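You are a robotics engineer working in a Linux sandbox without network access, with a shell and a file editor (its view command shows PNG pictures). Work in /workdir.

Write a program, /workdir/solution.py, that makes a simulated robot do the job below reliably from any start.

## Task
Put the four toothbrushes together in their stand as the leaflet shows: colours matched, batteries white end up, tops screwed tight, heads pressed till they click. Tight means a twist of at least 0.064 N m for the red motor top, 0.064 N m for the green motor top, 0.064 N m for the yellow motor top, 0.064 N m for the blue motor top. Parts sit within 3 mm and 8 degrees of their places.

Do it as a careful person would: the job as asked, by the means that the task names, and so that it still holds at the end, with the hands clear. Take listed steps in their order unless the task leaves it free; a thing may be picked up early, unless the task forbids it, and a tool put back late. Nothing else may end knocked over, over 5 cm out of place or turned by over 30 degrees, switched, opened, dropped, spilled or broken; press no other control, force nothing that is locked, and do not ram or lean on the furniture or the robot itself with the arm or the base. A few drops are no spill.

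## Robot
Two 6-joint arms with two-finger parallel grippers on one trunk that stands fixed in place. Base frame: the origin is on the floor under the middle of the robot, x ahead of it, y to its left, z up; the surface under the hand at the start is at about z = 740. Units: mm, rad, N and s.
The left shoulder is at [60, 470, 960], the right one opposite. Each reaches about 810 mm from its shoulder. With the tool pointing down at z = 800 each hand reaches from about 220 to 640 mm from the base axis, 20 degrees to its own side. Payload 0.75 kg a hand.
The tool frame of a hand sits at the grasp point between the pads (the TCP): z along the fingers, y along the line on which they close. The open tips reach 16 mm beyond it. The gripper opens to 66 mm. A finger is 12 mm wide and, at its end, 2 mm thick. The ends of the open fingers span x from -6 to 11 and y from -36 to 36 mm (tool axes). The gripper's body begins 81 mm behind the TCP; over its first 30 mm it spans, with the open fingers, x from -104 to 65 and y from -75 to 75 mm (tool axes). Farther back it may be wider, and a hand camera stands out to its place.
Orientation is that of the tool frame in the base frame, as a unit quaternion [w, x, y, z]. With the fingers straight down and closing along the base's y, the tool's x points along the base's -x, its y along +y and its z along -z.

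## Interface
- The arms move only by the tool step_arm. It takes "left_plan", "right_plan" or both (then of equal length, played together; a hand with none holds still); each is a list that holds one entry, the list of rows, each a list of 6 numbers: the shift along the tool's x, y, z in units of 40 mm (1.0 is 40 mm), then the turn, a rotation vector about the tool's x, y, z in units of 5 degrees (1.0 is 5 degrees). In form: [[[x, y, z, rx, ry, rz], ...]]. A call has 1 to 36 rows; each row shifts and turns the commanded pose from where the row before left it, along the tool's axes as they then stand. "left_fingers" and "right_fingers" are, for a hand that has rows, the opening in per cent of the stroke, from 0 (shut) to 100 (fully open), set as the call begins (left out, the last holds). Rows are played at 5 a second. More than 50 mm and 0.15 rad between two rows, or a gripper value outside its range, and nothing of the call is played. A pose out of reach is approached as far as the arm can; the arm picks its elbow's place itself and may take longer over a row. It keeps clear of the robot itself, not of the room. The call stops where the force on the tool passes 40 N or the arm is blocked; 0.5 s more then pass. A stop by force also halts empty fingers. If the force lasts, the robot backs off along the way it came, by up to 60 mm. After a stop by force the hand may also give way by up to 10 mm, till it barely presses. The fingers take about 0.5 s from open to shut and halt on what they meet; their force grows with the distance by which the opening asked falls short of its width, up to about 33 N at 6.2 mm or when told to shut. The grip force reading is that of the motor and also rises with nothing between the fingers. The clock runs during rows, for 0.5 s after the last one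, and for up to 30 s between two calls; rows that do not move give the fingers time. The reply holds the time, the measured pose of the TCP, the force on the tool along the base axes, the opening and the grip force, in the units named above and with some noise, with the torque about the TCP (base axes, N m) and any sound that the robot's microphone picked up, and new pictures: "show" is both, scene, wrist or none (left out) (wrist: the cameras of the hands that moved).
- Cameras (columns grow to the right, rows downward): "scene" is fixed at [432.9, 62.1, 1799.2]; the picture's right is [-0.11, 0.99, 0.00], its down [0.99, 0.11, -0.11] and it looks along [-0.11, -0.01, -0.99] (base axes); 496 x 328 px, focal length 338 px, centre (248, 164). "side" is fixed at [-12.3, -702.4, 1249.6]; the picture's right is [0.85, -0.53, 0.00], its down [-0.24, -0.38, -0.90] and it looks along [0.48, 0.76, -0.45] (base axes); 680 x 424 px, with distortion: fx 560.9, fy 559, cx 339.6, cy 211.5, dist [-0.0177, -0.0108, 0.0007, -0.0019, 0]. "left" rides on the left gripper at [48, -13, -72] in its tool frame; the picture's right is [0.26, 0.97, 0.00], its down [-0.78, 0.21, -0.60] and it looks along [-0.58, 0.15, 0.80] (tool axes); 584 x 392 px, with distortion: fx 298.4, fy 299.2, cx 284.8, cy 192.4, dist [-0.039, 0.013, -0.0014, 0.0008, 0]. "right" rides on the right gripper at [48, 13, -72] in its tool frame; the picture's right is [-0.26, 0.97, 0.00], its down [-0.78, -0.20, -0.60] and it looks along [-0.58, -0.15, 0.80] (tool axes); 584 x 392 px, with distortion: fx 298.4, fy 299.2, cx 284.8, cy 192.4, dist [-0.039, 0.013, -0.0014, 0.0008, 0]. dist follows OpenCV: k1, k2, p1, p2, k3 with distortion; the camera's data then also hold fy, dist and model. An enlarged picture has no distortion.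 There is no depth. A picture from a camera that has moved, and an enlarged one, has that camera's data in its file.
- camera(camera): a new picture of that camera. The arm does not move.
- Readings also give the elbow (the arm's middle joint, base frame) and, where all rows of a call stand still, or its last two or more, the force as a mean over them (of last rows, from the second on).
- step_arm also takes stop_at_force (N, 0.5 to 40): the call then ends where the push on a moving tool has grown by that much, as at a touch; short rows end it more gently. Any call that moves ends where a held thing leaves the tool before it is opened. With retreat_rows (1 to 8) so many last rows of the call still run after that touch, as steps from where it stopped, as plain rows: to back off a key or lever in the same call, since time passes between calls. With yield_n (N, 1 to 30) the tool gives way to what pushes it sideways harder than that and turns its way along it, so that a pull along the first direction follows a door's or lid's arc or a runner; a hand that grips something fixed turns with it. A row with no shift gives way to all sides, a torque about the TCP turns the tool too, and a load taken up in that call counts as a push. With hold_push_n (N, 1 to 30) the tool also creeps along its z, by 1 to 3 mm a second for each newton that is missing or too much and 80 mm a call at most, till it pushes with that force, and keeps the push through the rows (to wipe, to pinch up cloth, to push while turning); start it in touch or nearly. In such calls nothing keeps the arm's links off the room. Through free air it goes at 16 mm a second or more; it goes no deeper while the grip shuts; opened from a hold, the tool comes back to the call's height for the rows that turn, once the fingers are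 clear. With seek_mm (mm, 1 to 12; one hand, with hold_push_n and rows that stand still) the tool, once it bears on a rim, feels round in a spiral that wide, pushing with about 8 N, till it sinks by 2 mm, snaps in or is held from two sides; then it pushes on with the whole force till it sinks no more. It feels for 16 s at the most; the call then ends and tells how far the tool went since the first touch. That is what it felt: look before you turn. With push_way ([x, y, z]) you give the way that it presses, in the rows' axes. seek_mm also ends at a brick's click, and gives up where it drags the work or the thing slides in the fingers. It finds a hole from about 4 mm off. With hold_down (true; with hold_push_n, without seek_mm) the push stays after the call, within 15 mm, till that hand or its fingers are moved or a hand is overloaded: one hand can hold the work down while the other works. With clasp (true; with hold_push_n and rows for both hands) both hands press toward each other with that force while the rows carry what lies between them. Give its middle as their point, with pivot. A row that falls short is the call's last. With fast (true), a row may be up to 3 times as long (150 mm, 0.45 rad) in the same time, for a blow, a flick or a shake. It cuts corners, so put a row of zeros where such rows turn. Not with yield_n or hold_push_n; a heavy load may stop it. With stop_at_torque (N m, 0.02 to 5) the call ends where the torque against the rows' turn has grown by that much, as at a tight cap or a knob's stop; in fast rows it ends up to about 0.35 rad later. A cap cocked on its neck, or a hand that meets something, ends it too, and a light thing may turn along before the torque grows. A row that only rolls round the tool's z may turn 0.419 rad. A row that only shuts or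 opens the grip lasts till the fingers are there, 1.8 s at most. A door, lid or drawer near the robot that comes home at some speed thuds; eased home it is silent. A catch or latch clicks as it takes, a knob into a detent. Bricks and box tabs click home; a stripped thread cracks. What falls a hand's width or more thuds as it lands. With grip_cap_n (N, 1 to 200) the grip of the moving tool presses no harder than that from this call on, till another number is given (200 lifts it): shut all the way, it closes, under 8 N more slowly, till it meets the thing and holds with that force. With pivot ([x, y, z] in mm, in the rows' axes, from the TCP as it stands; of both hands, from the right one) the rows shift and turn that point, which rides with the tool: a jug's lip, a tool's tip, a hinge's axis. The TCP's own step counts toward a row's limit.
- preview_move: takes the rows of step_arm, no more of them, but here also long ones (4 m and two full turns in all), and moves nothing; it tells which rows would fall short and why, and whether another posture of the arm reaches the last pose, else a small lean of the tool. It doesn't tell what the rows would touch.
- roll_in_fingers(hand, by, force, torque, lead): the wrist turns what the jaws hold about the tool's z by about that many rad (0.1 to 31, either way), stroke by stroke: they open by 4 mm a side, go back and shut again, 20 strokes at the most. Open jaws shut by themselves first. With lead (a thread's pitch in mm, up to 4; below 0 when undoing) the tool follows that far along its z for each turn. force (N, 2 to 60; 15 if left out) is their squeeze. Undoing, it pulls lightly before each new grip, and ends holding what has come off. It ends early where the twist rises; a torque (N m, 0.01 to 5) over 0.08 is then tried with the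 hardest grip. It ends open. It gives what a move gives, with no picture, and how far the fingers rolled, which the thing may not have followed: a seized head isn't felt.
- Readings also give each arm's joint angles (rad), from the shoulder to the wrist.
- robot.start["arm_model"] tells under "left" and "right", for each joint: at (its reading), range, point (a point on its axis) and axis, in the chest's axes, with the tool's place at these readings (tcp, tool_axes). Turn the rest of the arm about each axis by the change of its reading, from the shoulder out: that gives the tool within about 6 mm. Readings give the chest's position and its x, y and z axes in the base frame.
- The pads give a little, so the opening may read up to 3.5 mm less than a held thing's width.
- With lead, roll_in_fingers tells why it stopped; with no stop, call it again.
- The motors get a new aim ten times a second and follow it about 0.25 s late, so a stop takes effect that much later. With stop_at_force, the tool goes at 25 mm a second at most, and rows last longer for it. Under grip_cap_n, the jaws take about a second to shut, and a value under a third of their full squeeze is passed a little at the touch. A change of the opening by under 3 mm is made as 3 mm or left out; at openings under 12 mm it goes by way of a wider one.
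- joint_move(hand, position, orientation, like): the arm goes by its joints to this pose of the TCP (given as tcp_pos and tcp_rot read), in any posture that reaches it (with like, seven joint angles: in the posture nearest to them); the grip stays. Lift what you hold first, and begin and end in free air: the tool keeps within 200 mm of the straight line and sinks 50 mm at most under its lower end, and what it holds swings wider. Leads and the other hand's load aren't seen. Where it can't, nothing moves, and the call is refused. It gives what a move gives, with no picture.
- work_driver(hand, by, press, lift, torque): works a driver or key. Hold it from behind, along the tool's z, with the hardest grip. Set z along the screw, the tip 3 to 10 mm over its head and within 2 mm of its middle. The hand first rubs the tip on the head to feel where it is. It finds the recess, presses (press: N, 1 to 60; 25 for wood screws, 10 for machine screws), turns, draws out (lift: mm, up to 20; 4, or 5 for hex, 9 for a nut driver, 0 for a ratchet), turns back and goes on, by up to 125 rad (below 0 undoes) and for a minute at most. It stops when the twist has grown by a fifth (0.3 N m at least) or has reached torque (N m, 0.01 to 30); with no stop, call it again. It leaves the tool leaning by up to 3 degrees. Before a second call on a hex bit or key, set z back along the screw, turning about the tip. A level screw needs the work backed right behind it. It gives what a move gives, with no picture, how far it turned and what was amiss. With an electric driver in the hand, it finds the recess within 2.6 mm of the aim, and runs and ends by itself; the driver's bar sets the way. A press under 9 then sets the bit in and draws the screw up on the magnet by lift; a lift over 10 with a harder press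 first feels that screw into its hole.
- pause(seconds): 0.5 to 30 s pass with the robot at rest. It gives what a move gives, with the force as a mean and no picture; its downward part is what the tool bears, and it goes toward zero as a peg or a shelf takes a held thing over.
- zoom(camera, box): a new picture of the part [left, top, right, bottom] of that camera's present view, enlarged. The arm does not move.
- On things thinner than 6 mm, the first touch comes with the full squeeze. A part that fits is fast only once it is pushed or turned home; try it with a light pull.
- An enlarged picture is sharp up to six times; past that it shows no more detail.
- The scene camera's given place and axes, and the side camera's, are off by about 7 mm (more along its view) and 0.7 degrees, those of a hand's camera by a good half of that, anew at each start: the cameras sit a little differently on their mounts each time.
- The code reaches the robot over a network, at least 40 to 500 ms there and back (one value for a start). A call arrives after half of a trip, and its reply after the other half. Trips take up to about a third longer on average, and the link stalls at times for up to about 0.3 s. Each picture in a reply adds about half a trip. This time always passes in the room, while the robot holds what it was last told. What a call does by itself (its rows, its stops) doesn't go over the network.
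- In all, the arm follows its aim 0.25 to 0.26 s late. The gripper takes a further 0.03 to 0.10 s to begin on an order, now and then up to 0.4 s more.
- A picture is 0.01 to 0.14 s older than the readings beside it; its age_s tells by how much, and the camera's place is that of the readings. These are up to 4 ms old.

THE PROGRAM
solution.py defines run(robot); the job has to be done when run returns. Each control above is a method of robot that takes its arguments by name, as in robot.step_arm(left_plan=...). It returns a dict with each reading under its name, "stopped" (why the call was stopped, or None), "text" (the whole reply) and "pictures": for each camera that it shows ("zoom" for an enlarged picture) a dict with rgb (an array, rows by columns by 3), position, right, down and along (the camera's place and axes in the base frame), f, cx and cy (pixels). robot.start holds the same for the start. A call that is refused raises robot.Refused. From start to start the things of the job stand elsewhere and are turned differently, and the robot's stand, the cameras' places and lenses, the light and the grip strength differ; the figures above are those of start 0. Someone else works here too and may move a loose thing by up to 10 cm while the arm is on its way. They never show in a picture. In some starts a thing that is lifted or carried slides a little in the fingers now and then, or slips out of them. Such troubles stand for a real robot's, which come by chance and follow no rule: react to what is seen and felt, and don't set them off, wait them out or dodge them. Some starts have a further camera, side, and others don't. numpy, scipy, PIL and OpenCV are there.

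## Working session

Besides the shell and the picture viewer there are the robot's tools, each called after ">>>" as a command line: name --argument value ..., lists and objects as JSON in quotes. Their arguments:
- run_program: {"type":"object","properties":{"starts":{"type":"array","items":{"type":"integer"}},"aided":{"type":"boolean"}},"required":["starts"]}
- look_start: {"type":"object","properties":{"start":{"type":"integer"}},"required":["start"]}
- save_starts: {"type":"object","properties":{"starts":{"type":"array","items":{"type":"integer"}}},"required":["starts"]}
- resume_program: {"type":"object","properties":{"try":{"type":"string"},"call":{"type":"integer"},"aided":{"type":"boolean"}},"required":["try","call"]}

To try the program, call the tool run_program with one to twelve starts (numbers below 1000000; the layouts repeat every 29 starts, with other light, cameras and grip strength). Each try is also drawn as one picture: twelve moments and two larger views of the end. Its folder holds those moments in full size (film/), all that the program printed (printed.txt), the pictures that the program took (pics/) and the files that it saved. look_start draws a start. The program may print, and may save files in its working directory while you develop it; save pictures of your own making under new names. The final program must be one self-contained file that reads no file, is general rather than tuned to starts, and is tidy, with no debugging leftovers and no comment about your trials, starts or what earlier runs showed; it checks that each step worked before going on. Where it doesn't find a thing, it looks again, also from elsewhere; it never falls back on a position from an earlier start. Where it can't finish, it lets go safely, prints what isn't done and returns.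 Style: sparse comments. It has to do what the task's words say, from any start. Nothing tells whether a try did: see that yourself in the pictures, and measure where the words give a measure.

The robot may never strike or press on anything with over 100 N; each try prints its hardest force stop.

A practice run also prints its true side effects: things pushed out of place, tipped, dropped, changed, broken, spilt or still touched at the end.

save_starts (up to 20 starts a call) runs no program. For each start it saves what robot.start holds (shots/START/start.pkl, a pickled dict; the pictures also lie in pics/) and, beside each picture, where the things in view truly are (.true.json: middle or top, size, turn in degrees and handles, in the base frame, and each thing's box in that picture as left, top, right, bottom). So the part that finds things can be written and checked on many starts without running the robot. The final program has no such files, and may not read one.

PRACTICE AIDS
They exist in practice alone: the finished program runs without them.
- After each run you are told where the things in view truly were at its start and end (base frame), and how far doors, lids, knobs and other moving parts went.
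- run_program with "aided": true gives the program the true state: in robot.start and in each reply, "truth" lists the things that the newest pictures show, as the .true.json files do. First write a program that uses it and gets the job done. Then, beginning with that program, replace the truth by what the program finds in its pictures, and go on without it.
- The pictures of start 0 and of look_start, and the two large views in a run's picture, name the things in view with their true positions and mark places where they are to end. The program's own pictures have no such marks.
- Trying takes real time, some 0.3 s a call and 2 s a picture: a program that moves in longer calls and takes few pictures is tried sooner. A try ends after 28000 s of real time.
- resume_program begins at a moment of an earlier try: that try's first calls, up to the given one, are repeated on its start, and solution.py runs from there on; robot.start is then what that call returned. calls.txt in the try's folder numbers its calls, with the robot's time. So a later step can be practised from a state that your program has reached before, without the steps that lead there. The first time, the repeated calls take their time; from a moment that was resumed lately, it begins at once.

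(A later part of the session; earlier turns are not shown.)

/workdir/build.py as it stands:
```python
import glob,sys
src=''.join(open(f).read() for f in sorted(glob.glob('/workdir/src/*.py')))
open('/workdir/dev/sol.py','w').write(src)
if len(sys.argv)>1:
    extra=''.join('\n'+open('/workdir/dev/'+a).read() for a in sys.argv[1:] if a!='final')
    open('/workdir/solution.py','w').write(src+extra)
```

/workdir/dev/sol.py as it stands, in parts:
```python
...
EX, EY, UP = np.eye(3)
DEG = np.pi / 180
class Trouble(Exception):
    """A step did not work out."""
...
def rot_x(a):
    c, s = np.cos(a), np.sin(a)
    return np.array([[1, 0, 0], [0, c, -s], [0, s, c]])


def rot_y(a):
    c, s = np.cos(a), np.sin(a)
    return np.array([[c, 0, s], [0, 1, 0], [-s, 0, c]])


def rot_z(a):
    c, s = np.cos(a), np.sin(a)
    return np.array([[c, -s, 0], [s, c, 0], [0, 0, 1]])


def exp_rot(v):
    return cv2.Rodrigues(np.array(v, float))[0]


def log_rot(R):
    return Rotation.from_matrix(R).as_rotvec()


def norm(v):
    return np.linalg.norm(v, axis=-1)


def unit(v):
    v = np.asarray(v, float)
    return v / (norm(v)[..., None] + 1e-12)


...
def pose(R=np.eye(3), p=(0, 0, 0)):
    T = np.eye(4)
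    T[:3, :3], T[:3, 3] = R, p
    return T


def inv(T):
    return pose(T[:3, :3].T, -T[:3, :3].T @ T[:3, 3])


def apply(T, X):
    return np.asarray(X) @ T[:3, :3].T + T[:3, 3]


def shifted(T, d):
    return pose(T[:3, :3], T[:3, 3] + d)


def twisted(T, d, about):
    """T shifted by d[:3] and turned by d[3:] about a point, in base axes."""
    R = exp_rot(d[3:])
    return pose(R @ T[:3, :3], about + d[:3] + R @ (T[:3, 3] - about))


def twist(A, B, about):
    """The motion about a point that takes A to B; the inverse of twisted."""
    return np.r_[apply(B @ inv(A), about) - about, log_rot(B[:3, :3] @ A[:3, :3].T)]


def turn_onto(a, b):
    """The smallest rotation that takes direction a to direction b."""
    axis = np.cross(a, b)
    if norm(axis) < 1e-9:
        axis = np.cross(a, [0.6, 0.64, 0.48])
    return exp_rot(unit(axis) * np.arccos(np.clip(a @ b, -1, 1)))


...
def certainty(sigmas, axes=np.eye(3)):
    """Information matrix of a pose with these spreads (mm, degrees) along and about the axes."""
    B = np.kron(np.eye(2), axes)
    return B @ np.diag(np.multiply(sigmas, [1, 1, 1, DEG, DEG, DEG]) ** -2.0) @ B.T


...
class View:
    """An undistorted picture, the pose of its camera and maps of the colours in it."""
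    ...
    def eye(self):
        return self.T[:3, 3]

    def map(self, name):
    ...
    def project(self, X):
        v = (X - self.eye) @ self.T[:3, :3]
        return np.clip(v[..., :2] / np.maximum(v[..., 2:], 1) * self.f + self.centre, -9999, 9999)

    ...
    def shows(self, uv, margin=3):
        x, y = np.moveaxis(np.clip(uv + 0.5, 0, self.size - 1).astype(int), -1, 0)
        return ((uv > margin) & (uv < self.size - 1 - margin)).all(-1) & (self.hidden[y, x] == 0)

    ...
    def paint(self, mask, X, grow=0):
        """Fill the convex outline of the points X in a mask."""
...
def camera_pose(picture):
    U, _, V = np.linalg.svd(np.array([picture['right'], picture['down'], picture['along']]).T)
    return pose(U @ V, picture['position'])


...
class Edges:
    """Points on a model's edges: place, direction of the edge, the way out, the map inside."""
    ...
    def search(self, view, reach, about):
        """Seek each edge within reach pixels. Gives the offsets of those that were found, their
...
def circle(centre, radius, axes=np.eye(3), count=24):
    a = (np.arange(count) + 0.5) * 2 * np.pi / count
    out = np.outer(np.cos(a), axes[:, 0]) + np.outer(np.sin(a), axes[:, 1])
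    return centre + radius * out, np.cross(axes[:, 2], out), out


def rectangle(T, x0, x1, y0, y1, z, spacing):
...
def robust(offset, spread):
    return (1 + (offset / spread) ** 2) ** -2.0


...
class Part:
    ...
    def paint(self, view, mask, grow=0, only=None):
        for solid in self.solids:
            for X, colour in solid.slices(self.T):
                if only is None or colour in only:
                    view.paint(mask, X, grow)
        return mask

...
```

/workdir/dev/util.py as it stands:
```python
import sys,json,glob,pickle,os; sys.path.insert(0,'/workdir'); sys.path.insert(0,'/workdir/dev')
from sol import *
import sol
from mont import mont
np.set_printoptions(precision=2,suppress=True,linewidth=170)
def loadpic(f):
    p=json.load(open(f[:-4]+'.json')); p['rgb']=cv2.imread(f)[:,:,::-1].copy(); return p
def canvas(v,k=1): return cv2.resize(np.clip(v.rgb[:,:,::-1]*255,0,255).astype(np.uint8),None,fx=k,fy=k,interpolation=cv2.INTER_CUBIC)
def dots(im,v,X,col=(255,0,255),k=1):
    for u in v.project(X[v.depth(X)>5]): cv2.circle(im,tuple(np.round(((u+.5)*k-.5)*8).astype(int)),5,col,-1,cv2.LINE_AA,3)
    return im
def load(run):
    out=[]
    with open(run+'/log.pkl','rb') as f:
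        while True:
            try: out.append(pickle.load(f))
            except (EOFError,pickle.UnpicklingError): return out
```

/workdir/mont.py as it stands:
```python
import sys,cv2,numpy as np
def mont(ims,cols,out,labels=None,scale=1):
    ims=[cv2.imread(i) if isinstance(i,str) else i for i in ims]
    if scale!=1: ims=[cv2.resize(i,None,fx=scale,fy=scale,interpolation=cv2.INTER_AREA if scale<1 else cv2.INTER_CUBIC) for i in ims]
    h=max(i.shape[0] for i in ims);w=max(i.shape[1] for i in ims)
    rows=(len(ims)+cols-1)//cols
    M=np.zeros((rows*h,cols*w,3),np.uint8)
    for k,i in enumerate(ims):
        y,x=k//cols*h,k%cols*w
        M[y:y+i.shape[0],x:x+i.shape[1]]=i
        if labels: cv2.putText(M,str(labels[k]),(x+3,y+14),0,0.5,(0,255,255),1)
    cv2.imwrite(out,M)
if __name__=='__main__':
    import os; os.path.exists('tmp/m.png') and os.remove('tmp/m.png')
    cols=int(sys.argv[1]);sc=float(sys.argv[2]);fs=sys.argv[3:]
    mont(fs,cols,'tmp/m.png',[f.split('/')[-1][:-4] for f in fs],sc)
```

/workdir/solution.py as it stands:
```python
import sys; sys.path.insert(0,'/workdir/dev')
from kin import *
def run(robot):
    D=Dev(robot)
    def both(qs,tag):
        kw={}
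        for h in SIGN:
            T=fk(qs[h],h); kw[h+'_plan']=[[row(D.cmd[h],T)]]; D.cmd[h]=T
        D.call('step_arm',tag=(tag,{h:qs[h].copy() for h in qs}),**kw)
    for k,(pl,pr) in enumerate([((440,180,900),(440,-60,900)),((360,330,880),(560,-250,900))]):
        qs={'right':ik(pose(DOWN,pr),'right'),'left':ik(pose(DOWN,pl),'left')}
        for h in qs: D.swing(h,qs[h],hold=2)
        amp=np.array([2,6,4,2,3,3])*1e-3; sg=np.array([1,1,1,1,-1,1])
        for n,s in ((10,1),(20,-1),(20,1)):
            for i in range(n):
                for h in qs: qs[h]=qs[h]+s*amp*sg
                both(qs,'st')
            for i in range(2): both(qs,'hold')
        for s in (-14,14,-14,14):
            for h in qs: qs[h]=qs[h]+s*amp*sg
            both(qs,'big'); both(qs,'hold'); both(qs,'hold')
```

View /workdir/tmp/m.png

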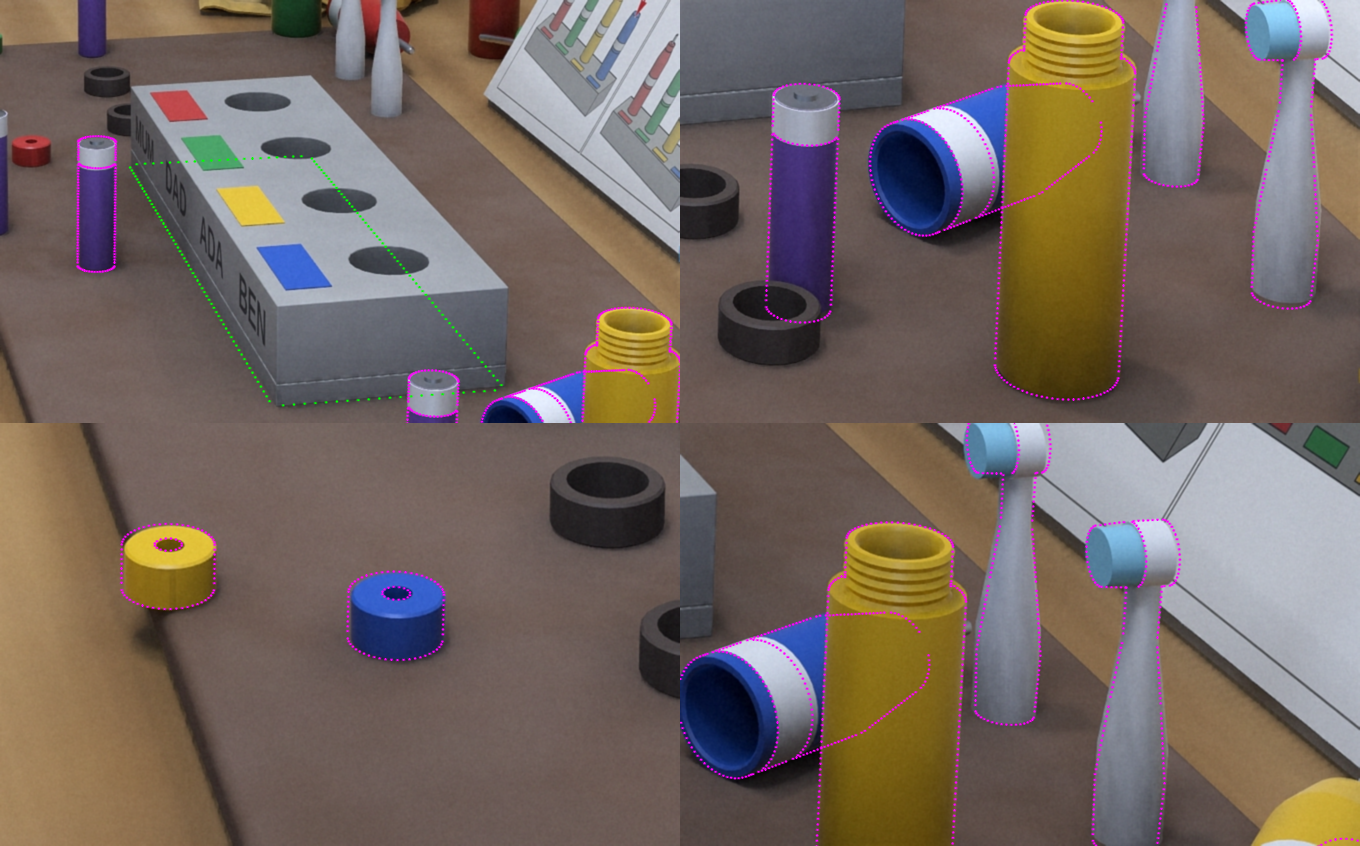

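```bash
cd /workdir
cat > src/35_stand.py <<'E'


# ---------------------------------------------------------------- stand and mat

TABLE, MAT, DECK, FLOOR = 740.0, 750.0, 786.0, 756.0
PLACES = 62.0 * np.array([-1.5, -0.5, 0.5, 1.5])
COLOURS = ('blue', 'yellow', 'green', 'red')


class Stand:
    """The stand on its mat. Its x points from the labels to the holes."""

    def __init__(self, T):
        self.T, self.colours = T, list(COLOURS)

    def hole(self, colour, z=DECK):
        return apply(self.T, [8, PLACES[self.colours.index(colour)], z])

    def ground(self, X):
        L = apply(inv(self.T), X)
        return np.where((np.abs(L[..., 0]) < 120) & (np.abs(L[..., 1]) < 325), MAT, TABLE)

    def patches(self):
        """Points in the stand's own axes by the colour that they have."""
        out = {c: np.array([[-26 + dx, y + dy, DECK] for dx in (-4, 4) for dy in (-14, 0, 14)])
               for c, y in zip(self.colours, PLACES)}
        out['white'] = np.array([[x, y, DECK] for x in (-26, 0, 32) for y in (-120, -62, 0, 62, 120)])
        return out

    def edges(self, view):
        pieces = [(*side, 'light') for side in rectangle(self.T, -40, 40, -125, 125, DECK, 4)]
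        for colour, y in zip(self.colours, PLACES):
            label = rectangle(self.T, -34, -18, y - 20, y + 20, DECK + 0.5, 4)
            pieces += [(*side, colour) for side in label]
            pieces.append((*circle(self.hole(colour), 13.65), 'dark'))
        for X, along, out in rectangle(self.T, -119.8, 119.8, -324.6, 324.6, MAT, 10):
            if (view.eye - X[0]) @ out < -20:
                pieces.append((X, along, out, 'dark'))
        return Edges(pieces)

    def grey(self, view):
        uv = view.project(apply(self.T, self.patches()['white']))
        return np.median(view.at(view.rgb, uv[view.shows(uv)]), 0)


def find_stand(view):
    """The stand as a fixed camera sees it, or None."""
    stand = Stand(np.eye(4))
    spots = np.mgrid[250:650:4, -300:300:4, 0:1].reshape(3, -1).T
    labels = np.max([view.map(c) for c in COLOURS], 0)
    spots = spots[view.at(view.map('white'), view.project(spots + DECK * UP)) > 0.5]
    best = 0
    for yaw in np.arange(-45, 46, 3) * DEG if len(spots) else ():
        score = 0
        for name, X in stand.patches().items():
            uv = view.project(spots[:, None] + X @ rot_z(yaw).T)
            score = score + view.at(view.map(name) if name == 'white' else labels, uv).sum(1)
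        if score.max() > best:
            best, stand.T = score.max(), pose(rot_z(yaw), spots[score.argmax()])
    seen = [max(COLOURS, key=lambda c: view.at(view.map(c), view.project(apply(stand.T, X))).sum())
            for X in list(stand.patches().values())[:4]]
    if best < 30 or len(set(seen)) < 4:
        return None
    stand.colours = seen
    given = view.T
    if not locate(view, stand, certainty([10, 10, 10, 1, 1, 3]), 3):
        return None
    seen_at = apply(given @ inv(view.T), apply(stand.T, [[0, -100, DECK], [0, 100, DECK]]))
    dx, dy, _ = seen_at[1] - seen_at[0]
    T = pose(rot_z(np.arctan2(-dx, dy)), seen_at.mean(0) * [1, 1, 0])
    view.T, stand.T = T @ inv(stand.T) @ view.T, T
    return stand


def aim_roughly(view, stand):
    """Turn the camera by up to some degrees, so that the stand's colours fall into place."""
    span = 0.19 * view.f
    shifts = np.mgrid[-span:span:57j, -span:span:57j].reshape(2, -1, 1).T[0][:, None]
    maps = {name: cv2.GaussianBlur(view.map(name), (0, 0), span / 28) for name in stand.patches()}
    given, best = view.T, (-1,)
    for roll in np.arange(-8, 9, 2) * DEG:
        view.T = given @ pose(rot_z(roll))
        score = sum(view.at(maps[name], view.project(apply(stand.T, X)) + shifts).sum(1)
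                    for name, X in stand.patches().items())
        if score.max() > best[0]:
            best = (score.max(), view.T, shifts[score.argmax(), 0])
    view.T = best[1]
    X = apply(stand.T, np.vstack(list(stand.patches().values())))
    X = X[view.shows(view.project(X) + best[2])]
    if len(X) > 3:
        rays = unit(np.insert((view.project(X) + best[2] - view.centre) / view.f, 2, 1, -1))
        view.T = pose(Rotation.align_vectors(unit(X - view.eye), rays)[0].as_matrix(), view.eye)


def locate(view, stand, prior, reach):
    """Move the camera so that stand and mat fit its picture, from reach pixels off at most. Gives
    what the edges alone tell of a further twist (information, gradient), or None."""
    start = view.T
    for pixels in np.geomspace(max(reach, 2), 1.5, 3 + int(np.log2(max(reach, 2)))):
        offset, J, count = stand.edges(view).search(view, max(pixels, 2), view.eye)
        pull, step = prior @ twist(view.T, start, view.eye), np.zeros(6)
        for _ in range(3):
            weight = robust(offset + J @ step, pixels / 2.5) * 2
            H, g = J.T @ (J * weight[:, None]), -J.T @ (weight * offset)
            step = np.linalg.solve(H + prior, g + pull)
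        view.T = twisted(view.T, step, view.eye)
    if (np.abs(offset + J @ step) < 0.6).sum() < max(60, 0.45 * count):
        view.T = start
        return None
    return H, g - H @ step
E
cat > src/40_arm.py <<'E'


# ---------------------------------------------------------------- arms

UPPER_ARM, FOREARM, HAND = np.array([59.55, 0, 300]), 300.0, 199.744
TOOL = rot_y(np.pi / 2)
DOWN = rot_y(np.pi)
STROKE = 66.0
JOINTS = [0, 1, 3, 4, 5, 6]
# calibration: shift of the base, joint offsets, sag of the joints per N m, camera mount
SPREAD = np.r_[[12, 12, 6], np.array([2, 1, 1, 4, 2, 3]) * DEG,
               np.array([1e-3, 0.04, 0.08, 0.5, 0.5, 0.5]) * DEG, [4, 4, 6], [0.45 * DEG] * 3]
SLACK = certainty([0.3, 0.3, 0.3, 0.07, 0.07, 0.07])


class Link:
    """The robot and its latest readings."""

    def __init__(self, robot):
        self.robot, self.readings = robot, robot.start

    def call(self, control, **arguments):
        try:
            reply = getattr(self.robot, control)(**arguments)
        except self.robot.Refused as refusal:
            raise Trouble(f'{control} was refused: {refusal}') from None
        if 'left_tcp_pos' in reply:
            self.readings = reply
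        return reply


class Arm:
    """An arm with its calibration. q are true joint angles, read and command those of the motors."""

    def __init__(self, link, side):
        self.link, self.side, self.sign = link, side, 1 if side == 'right' else -1
        start = link.readings
        model = start['arm_model'][side]
        self.shoulder = np.add(start['chest position'], model['point'][1]).round()
        self.low, self.high = np.array(model['range'])[JOINTS].T
        self.mount = inv(self.read_pose()) @ camera_pose(start['pictures'][side])
        self.fix, self.spread = np.zeros(len(SPREAD)), np.diag(SPREAD ** 2)
        self.sightings = []
        self.opening = STROKE
        self.refresh()
        self.command = self.read

    def reading(self, name):
        return self.link.readings[f'{self.side}_{name}']

    def read_pose(self):
        return pose(Rotation.from_quat(np.roll(self.reading('tcp_rot'), -1)).as_matrix(),
                    self.reading('tcp_pos'))

    def chain(self, q):
        """The tool's pose, a point on each joint's axis, and the axes."""
        s = self.sign
        R1 = rot_z(s * q[0])
        elbow = self.shoulder + R1 @ rot_y(q[1]) @ UPPER_ARM
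        R3 = R1 @ rot_y(q[1] + q[2] - np.pi / 2)
        wrist = elbow + FOREARM * R3[:, 0]
        R5 = R3 @ rot_x(s * q[3]) @ rot_y(q[4])
        T = pose(R5 @ rot_x(s * q[5]) @ TOOL, wrist + HAND * R5[:, 0])
        return (T, np.array([self.shoulder, self.shoulder, elbow, wrist, wrist, wrist]),
                np.array([s * UP, R1[:, 1], R1[:, 1], s * R3[:, 0], R5[:, 1], s * R5[:, 0]]))

    def jacobian(self, q, about):
        _, points, axes = self.chain(q)
        return np.vstack([np.cross(axes, about - self.fix[:3] - points).T, axes.T])

    def weight(self, q):
        """Roughly the torque of gravity at each joint."""
        T, points, axes = self.chain(q)
        moment = np.zeros((6, 3))
        for mass, centre, joints in ((0.8, 0.3 * points[1] + 0.7 * points[2], 2),
                                     (0.8, points[2:4].mean(0), 3),
                                     (0.9, apply(T, [-8, 0, -105]), 6)):
            moment[:joints] += mass * (centre - points[:joints])
        return 0.00981 * (moment[:, 0] * axes[:, 1] - moment[:, 1] * axes[:, 0])

    def error(self, q):
        return self.fix[3:9] + self.fix[9:15] * self.weight(q)

    def tool(self, q):
        return shifted(self.chain(q)[0], self.fix[:3])

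    @property
    def camera(self):
        """The camera's pose in the tool's axes."""
        return self.mount @ pose(exp_rot(self.fix[18:]), self.fix[15:18])

    def solve(self, T, margin=0.05):
        """The joint angles for a pose of the tool, with elbow up and wrist bent down, or None."""
        x, y, z = T[:3, 3] - self.fix[:3] - HAND * T[:3, 2] - self.shoulder
        a, r = norm(UPPER_ARM), np.hypot(x, y)
        d = np.hypot(r, z)
        if not 120 < d < a + FOREARM - 1 - 100 * margin:
            return None
        lean = np.arctan2(r, z) - np.arccos((a * a + d * d - FOREARM ** 2) / (2 * a * d))
        heading, pitch = np.arctan2(y, x), np.arctan2(a * np.cos(lean) - z, r - a * np.sin(lean))
        M = (rot_z(heading) @ rot_y(pitch)).T @ T[:3, :3] @ TOOL.T
        q2, s = lean - np.arctan2(UPPER_ARM[0], UPPER_ARM[2]), self.sign
        q = np.array([s * heading, q2, pitch + np.pi / 2 - q2, s * np.arctan2(M[1, 0], -M[2, 0]),
                      np.arccos(np.clip(M[0, 0], -1, 1)), s * np.arctan2(M[0, 1], M[0, 2])])
        motors = q - self.fix[3:9]
        inside = (motors > self.low + margin).all() and (motors < self.high - margin).all()
        return q if inside and q[4] > 0.2 + 2 * margin else None

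    def refresh(self):
        """Take in the readings; the tool's pose adds digits to the joint angles."""
        q, T = np.array(self.reading('joint angles'))[JOINTS], self.read_pose()
        model = self.chain(q)[0]
        scale = np.array([10] * 3 + [1600] * 3)
        J = self.jacobian(q, model[:3, 3] + self.fix[:3]) * scale[:, None]
        self.read = q + np.linalg.solve(J.T @ J + np.eye(6) * 1e7,
                                        J.T @ (twist(model, T, model[:3, 3]) * scale))
        self.q = self.read + self.error(self.read)
        self.T = self.tool(self.q)

    def camera_at(self, read):
        """The camera's true pose at these motor angles and its change with the calibration."""
        q = read + self.error(read)
        T = self.tool(q) @ self.camera
        J = self.jacobian(q, T[:3, 3])
        return T, np.hstack([np.eye(6, 3), J, J * self.weight(read), np.kron(np.eye(2), T[:3, :3])])

    def learn(self, read, T, H, g):
        """Add a sighting of the stand and fit the calibration to all of them."""
        slack = H @ np.linalg.inv(H + SLACK)
        self.sightings.append((read, T, H - slack @ H, g - slack @ g))
        for _ in range(4 if len(self.sightings) < 10 else 1):
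            A, b = np.diag(SPREAD ** -2.0), -self.fix / SPREAD ** 2
            for read, T, H, g in self.sightings:
                model, J = self.camera_at(read)
                off = twist(T, model, T[:3, 3])
                trust = 1 if len(self.sightings) < 10 else 1 / (1 + off @ H @ off / 60)
                A, b = A + trust * J.T @ H @ J, b + trust * J.T @ (g - H @ off)
            self.spread = np.linalg.inv(A)
            self.fix = self.fix + self.spread @ b
        self.refresh()

    def play_band(self, q):
        """How far friction leaves the motors from their command when they turn up, and down."""
        load = self.weight(q)[1]
        return (np.array([-2, -1.3 * load, -5.5, -2, 0.5, -3]) * 1e-3,
                np.array([2, 3.9 * load, 2.5, 2, 4, 3]) * 1e-3)

    def follow(self, path, opening=None, rest=0, touch=False, **options):
        """Go through true joint angles, one to a row, with commands that take up the friction."""
        at, lag, last = self.read, self.read - self.command, np.zeros(6)
        commands = [self.command]
        for q in path:
            want = q - self.error(q)
            moves = np.abs(want - at) > 8e-4
            if not touch or len(commands) == 1:
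                rising, falling = self.play_band(q)
                lag = np.where(moves, np.where(want > at, rising, falling), lag)
            last = np.where(moves, np.sign(want - at), last)
            at = np.where(moves, want, at)
            commands.append(at - lag)
        reply = self.play(commands + commands[-1:] * rest, opening, **options)
        if not touch and not reply['stopped']:
            rising, falling = self.play_band(self.q)
            now = np.clip(self.read - self.command, rising, falling)
            self.command = self.read - np.where(last == 0, now, lag)
        return reply

    def play(self, commands, opening=None, show=None, **options):
        """Send a chain of motor commands, of which the first is the present one."""
        rows, A = [], self.chain(commands[0])[0]
        for a, b in zip(commands, commands[1:]):
            D = inv(A) @ self.chain(b)[0]
            count = int(max(norm(D[:3, 3]) / 44, norm(log_rot(D[:3, :3])) / 0.135)) + 1
            for k in range(1, count + 1):
                B = self.chain(a + (b - a) * k / count)[0]
                D, A = inv(A) @ B, B
                rows.append(np.r_[D[:3, 3] / 40, log_rot(D[:3, :3]) / (5 * DEG)].tolist())
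        if opening is not None:
            self.opening = float(np.clip(opening, 0, STROKE))
            options[f'{self.side}_fingers'] = 100 * self.opening / STROKE
        rows = rows or [[0.0] * 6]
        while rows:
            batch, rows = rows[:36], rows[36:]
            if show and not rows:
                options['show'] = show
            reply = self.link.call('step_arm', **{f'{self.side}_plan': [batch]}, **options)
            if reply['stopped']:
                break
        self.refresh()
        gave_way = reply['stopped'] or 'hold_push_n' in options or 'yield_n' in options
        self.command = self.read if gave_way else commands[-1]
        return reply

    def straight(self, T, step=20, start=None):
        """Joint angles along the straight way to a pose, or None."""
        A = self.T if start is None else start
        d = twist(A, T, A[:3, 3])
        count = int(max(norm(d[:3]) / step, norm(d[3:]) / 0.1)) + 1
        path = [self.solve(twisted(A, d * k / count, A[:3, 3]), 0) for k in range(count + 1)]
        if any(q is None for q in path) or np.abs(np.diff(path, axis=0)).max() > 0.6:
            return None
        return path[1:]

    def swing(self, q, start=None):
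        """Joint angles along an even turn of all joints, easing out at the end."""
        q0 = self.q if start is None else start
        poses = [self.chain(q0 + (q - q0) * t)[0] for t in np.linspace(0, 1, 7)]
        steps = np.array([twist(a, b, a[:3, 3]) for a, b in zip(poses, poses[1:])])
        count = int(6 * max(norm(steps[:, :3]).max() / 40, norm(steps[:, 3:]).max() / 0.13)) + 1
        return [q0 + (q - q0) * t for t in np.r_[1:count, count - 0.3, count] / count]

    def line(self, T, step=20, **options):
        path = self.straight(T, step)
        if path is None:
            raise Trouble('the straight way is out of reach')
        return self.follow(path, **options)

    def settle(self, T, point=(0, 0, 0), across=0.5, along=1.5, way=UP, tries=6):
        """Correct until a point that rides with the tool lies where the pose T has it."""
        for attempt in range(tries + 1):
            at = apply(self.T, point)
            off = twist(self.T, T, at)
            ahead = off[:3] @ way
            miss = norm(off[:3] - ahead * way)
            if (miss < across and abs(ahead) < along and norm(off[3:]) < DEG) or attempt == tries:
                return miss
            W = certainty([across / 2, across / 2, along / 2, 0.4, 0.4, 0.6], turn_onto(UP, way))
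            J = self.jacobian(self.q, at)
            effort = np.array([1 / 4, 1 / 2, 1 / 4, 1 / 4, 1 / 4, 1 / 8]) * 1e3
            step = np.linalg.solve(J.T @ W @ J + np.diag(effort ** 2) / 4, J.T @ W @ off)
            self.follow([self.q + step], rest=1)
E
cat > src/45_eyes.py <<'E'


# ---------------------------------------------------------------- the hand's shape and looking

def finger_corners(opening, side):
    rows = [(16.5, 6.2, 2.2), (-36, 28, 24.5), (-62, 28, 24.5)]
    return np.array([[1 + x, side * (opening / 2 + y), z]
                     for z, half, thick in rows for x in (-half, half) for y in (-0.3, thick)])


class Eyes:
    """Takes pictures and finds out from where they were taken."""

    def __init__(self, link):
        self.link, self.stand = link, None
        self.gains = {name: np.ones(3) for name in link.readings['pictures']}
        self.fixed = {}

    def balance(self, name, view):
        grey = self.stand.grey(view)
        if np.all(self.gains[name] == 1):
            self.gains[name] = grey.mean() / grey
            view.rgb *= self.gains[name].astype(np.float32)
            view.maps = {}

    def hand_view(self, arm, picture, parts=()):
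        """A hand camera's picture at its true pose; the stand in it improves the calibration."""
        view = View(picture, self.gains[arm.side])
        view.T = arm.camera
        for side in (-1, 1):
            view.paint(view.hidden, finger_corners(arm.reading('gripper_width'), side))
        grow = np.ones((int(view.f / (60 if len(arm.sightings) > 5 else 10)) | 1,) * 2, np.uint8)
        dark = cv2.dilate((view.rgb.max(2) < 0.2).astype(np.uint8), np.ones((5, 5), np.uint8))
        view.hidden = cv2.dilate(view.hidden, grow) & dark | cv2.erode(view.hidden, grow)
        view.T, J = arm.camera_at(arm.read)
        doubt = J @ arm.spread @ J.T + np.linalg.inv(SLACK)
        blur = np.sqrt(np.trace(doubt[3:, 3:]))
        fingers = view.hidden.copy()
        for part in parts:
            part.paint(view, view.hidden, 2)
        if blur > 0.6 * DEG:
            aim_roughly(view, self.stand)
            doubt = np.linalg.inv(certainty([15, 15, 15, 4, 4, 4]))
        found = locate(view, self.stand, np.linalg.inv(doubt * 4), view.f * min(0.033, 8 * blur))
        if found:
            self.balance(arm.side, view)
            arm.learn(arm.read, view.T, *found)
        else:
            view.T = arm.camera_at(arm.read)[0]
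        view.hidden, view.located = fingers, bool(found)
        return view

    def window(self, view, X, least=6):
        """The box in a view that shows the points X, enlarged six times at the most."""
        uv = view.project(X)
        half = view.size / 2 * np.clip((np.ptp(uv, axis=0) / view.size).max(), 1 / least, 1)
        middle = np.clip((uv.min(0) + uv.max(0)) / 2, half, view.size - half)
        return [int(round(x)) for x in np.r_[middle - half, middle + half]]

    def enlarge(self, name, view, X):
        return self.link.call('zoom', camera=name, box=self.window(view, X))['pictures']['zoom']
E
cat > dev/log.py <<'E'
import pickle as _pk, os as _os, time as _time, sys as _sys
_sys.path.insert(0,'/workdir/dev')
np.set_printoptions(precision=2,suppress=True,linewidth=200)
START=int(_os.getcwd().split('start')[-1].split('_')[0])
_logf=open('log.pkl','wb'); _txt=open('log.txt','w'); NCALL=[0]; _t0=_time.time()
def rec(kind,**d): _pk.dump(dict(kind=kind,n=NCALL[0],**d),_logf); _logf.flush()
def say(*a): print(f'[{NCALL[0]}]',*[round(float(x),2) if isinstance(x,(float,np.floating)) else x for x in a],file=_txt,flush=True)
_call=Link.call
def _logged(self,control,**kw):
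    r=_call(self,control,**kw); NCALL[0]+=1
    d={k:v for k,v in r.items() if k!='pictures'}
    files=sorted(_os.listdir('pics'))[-1] if r['pictures'] else None
    for p in r['pictures'].values(): p['file']='pics/'+files[:-4]+'.png' if files.endswith('png') else None
    rec('call',name=control,kw=kw,r=d,file=files,wall=_time.time()-_t0)
    extra=[x for x in r['text'].split('\n') if not x.startswith(('left_','right_','time_s','chest','left joints','right joints','pictures'))]
    if control not in('zoom','camera') and (extra or r['stopped']): say('   >',control,extra,r['stopped'])
    return r
Link.call=_logged
_hv=Eyes.hand_view
def _hand_view(self,arm,picture,*a,**k):
    pred=arm.camera_at(arm.read)[0]; v=_hv(self,arm,picture,*a,**k); v.file=picture.get('file')
    rec('view',file=v.file,side=arm.side,T=v.T,pred=pred,located=v.located,gains=self.gains[arm.side],tool=arm.T,read=arm.read,width=arm.reading('gripper_width'),camera=arm.camera,stand=self.stand.T,fix=arm.fix)
    return v
Eyes.hand_view=_hand_view
E
cat > dev/exp.py <<'E'
PARK=np.array([0.0,-0.8,2.0,0,1.5,0.0])
def look_pose(arm,target,dist,R,down=-0.25):
    C=arm.camera; ray=R@C[:3,:3]@unit([0,down,1]); return pose(R,target-ray*dist-R@C[:3,3])
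def setup(robot):
    link=Link(robot); arms={s:Arm(link,s) for s in('left','right')}; eyes=Eyes(link)
    for a in arms.values(): a.follow(a.swing(PARK))
    v=View(link.call('camera',camera='scene')['pictures']['scene'],np.ones(3))
    z=View(eyes.enlarge('scene',v,np.array([[x,y,760] for x in(300,560) for y in(-220,320)])),np.ones(3))
    eyes.stand=st=find_stand(z); say('stand',st.T[:3,3],log_rot(st.T[:3,:3])/DEG,st.colours)
    return link,arms,eyes,st
def calibrate(a,eyes,st):
    s=a.sign
    for y,dist,tilt,head,roll in [(0,330,10,0,0),(60,260,0,0,-50),(60,260,0,0,60),(30,260,35,-50,0),(30,260,35,70,30),(-30,280,50,30,0),(30,220,25,0,-80),(-40,240,15,40,70)]:
        R=rot_z(s*head*DEG)@rot_y(-tilt*DEG)@rot_z(s*(roll-head)*DEG)@DOWN
        q=a.solve(look_pose(a,apply(st.T,[0,-s*y,DECK]),dist,R))
        if q is None: say('unreachable',y,dist,tilt,head,roll); continue
        r=a.follow(a.swing(q),rest=2,show='wrist'); pred=a.camera_at(a.read)[0]
        v=eyes.hand_view(a,r['pictures'][a.side]); d=twist(pred,v.T,v.eye); say(a.side,v.located,'innov',d[:3],d[3:]/DEG,'z',a.T[2,3])
    say('fix',a.fix[:3],a.fix[3:15]/DEG,a.fix[15:18],a.fix[18:]/DEG)
E
cat > dev/e1.py <<'E'
def run(robot):
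    link,arms,eyes,st=setup(robot); rng=np.random.default_rng(START)
    for a in arms.values():
        calibrate(a,eyes,st)
        for k in range(5):
            c=st.colours[rng.integers(2)+(2 if a.side=='left' else 0)]
            R=rot_z(rng.uniform(-1,1))@DOWN if k<3 else rot_z(a.sign*rng.uniform(0,.6))@rot_y(-65*DEG)@DOWN
            T=pose(R,st.hole(c,rng.uniform(880,900))); q=a.solve(shifted(T,45*UP))
            if q is None: say('unreach'); continue
            a.follow(a.swing(q)); d=twist(a.T,shifted(T,45*UP),a.T[:3,3]); say('swing',d[:3],d[3:]/DEG)
            a.line(T,12,rest=1); o=[]
            for i in range(7):
                o.append(twist(a.T,T,a.T[:3,3])[:3].round(1).tolist()); n=NCALL[0]; a.settle(T,across=.3,tries=1)
                if n==NCALL[0]: break
            say(' settle',o)
            r=a.follow([],show='wrist'); pred=a.camera_at(a.read)[0]
            v=eyes.hand_view(a,r['pictures'][a.side]); d=twist(pred,v.T,a.T[:3,3]); say(' ',v.located,'innov',d[:3],d[3:]/DEG)
            T2=shifted(a.T,-20*UP); a.line(T2,7,rest=1); say('  down20',twist(a.T,T2,a.T[:3,3])[:3])
            T2=shifted(a.T,12*UP); a.line(T2,7,rest=1); say('  up12',twist(a.T,T2,a.T[:3,3])[:3])
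            a.line(shifted(a.T,60*UP))
        a.follow(a.swing(PARK))
E
python3 build.py log.py exp.py e1.py; cat > tmp/a.py <<'E'
import sys; sys.path.insert(0,'/workdir/dev')
from util import *
import time
for f in ['runs/006_start58/pics/010_zoom.png','runs/004_start0/pics/007_zoom.png']+[f'shots/{s}/pics/000_scene.png' for s in (1,2,3,10,17)]:
    t=time.time(); v=View(loadpic(f),np.ones(3)); st=find_stand(v); print(st and (st.T[:3,3],log_rot(st.T[:3,:3])/DEG,st.colours),round(time.time()-t,2))
class R: start=pickle.load(open('shots/0/start.pkl','rb'))
l=Link(R); e=Eyes(l); e.stand=Stand(pose(p=(425,8,0)))
for s in('left','right'):
    a=Arm(l,s); v=e.hand_view(a,R.start['pictures'][s]); print(v.located,a.fix[:3],a.fix[3:9]/DEG,a.solve(a.T)-a.q)
E
python3 tmp/a.py
```

```text
(array([427.47,  16.04,   0.  ]), array([ 0.  ,  0.  , -1.19]), ['blue', 'yellow', 'green', 'red']) 0.34
None 0.16
None 0.1
None 0.13
None 0.09
(array([369.29,  -7.05,   0.  ]), array([0.  , 0.  , 0.51]), ['blue', 'yellow', 'green', 'red']) 0.33
None 0.1
True [-3.66  3.27  1.27] [ 0.75 -0.35 -0.12 -0.8   0.28 -1.37] [ 0. -0.  0.  0.  0.  0.]
True [-0.81 -7.24  0.35] [-0.52 -0.36 -0.14  4.41 -0.31 -0.69] [ 0.  0. -0. -0.  0.  0.]
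```

```bash
cd /workdir && ls && ls src dev runs && cat build.py && wc -l src/* dev/*.py
```

```text
build.py
dev
mont.py
pics
runs
shots
solution.py
src
start0
tab.py
tmp
dev:
__pycache__
ba.py
e1.py
exp.py
kfit.py
kin.py
log.py
sol.py
util.py
vis0.py

runs:
002_start1
004_start0
005_start0
005_start29
006_start0
006_start29
006_start58
006_start87
007_start0
007_start1

src:
10_geometry.py
20_vision.py
30_parts.py
35_stand.py
40_arm.py
45_eyes.py
import glob,sys
src=''.join(open(f).read() for f in sorted(glob.glob('/workdir/src/*.py')))
open('/workdir/dev/sol.py','w').write(src)
if len(sys.argv)>1:
    extra=''.join('\n'+open('/workdir/dev/'+a).read() for a in sys.argv[1:] if a!='final')
    open('/workdir/solution.py','w').write(src+extra)
  105 src/10_geometry.py
  153 src/20_vision.py
  160 src/30_parts.py
  110 src/35_stand.py
  231 src/40_arm.py
   61 src/45_eyes.py
   67 dev/ba.py
   21 dev/e1.py
   19 dev/exp.py
   41 dev/kfit.py
   99 dev/kin.py
   24 dev/log.py
  820 dev/sol.py
   17 dev/util.py
   58 dev/vis0.py
 1986 total
```

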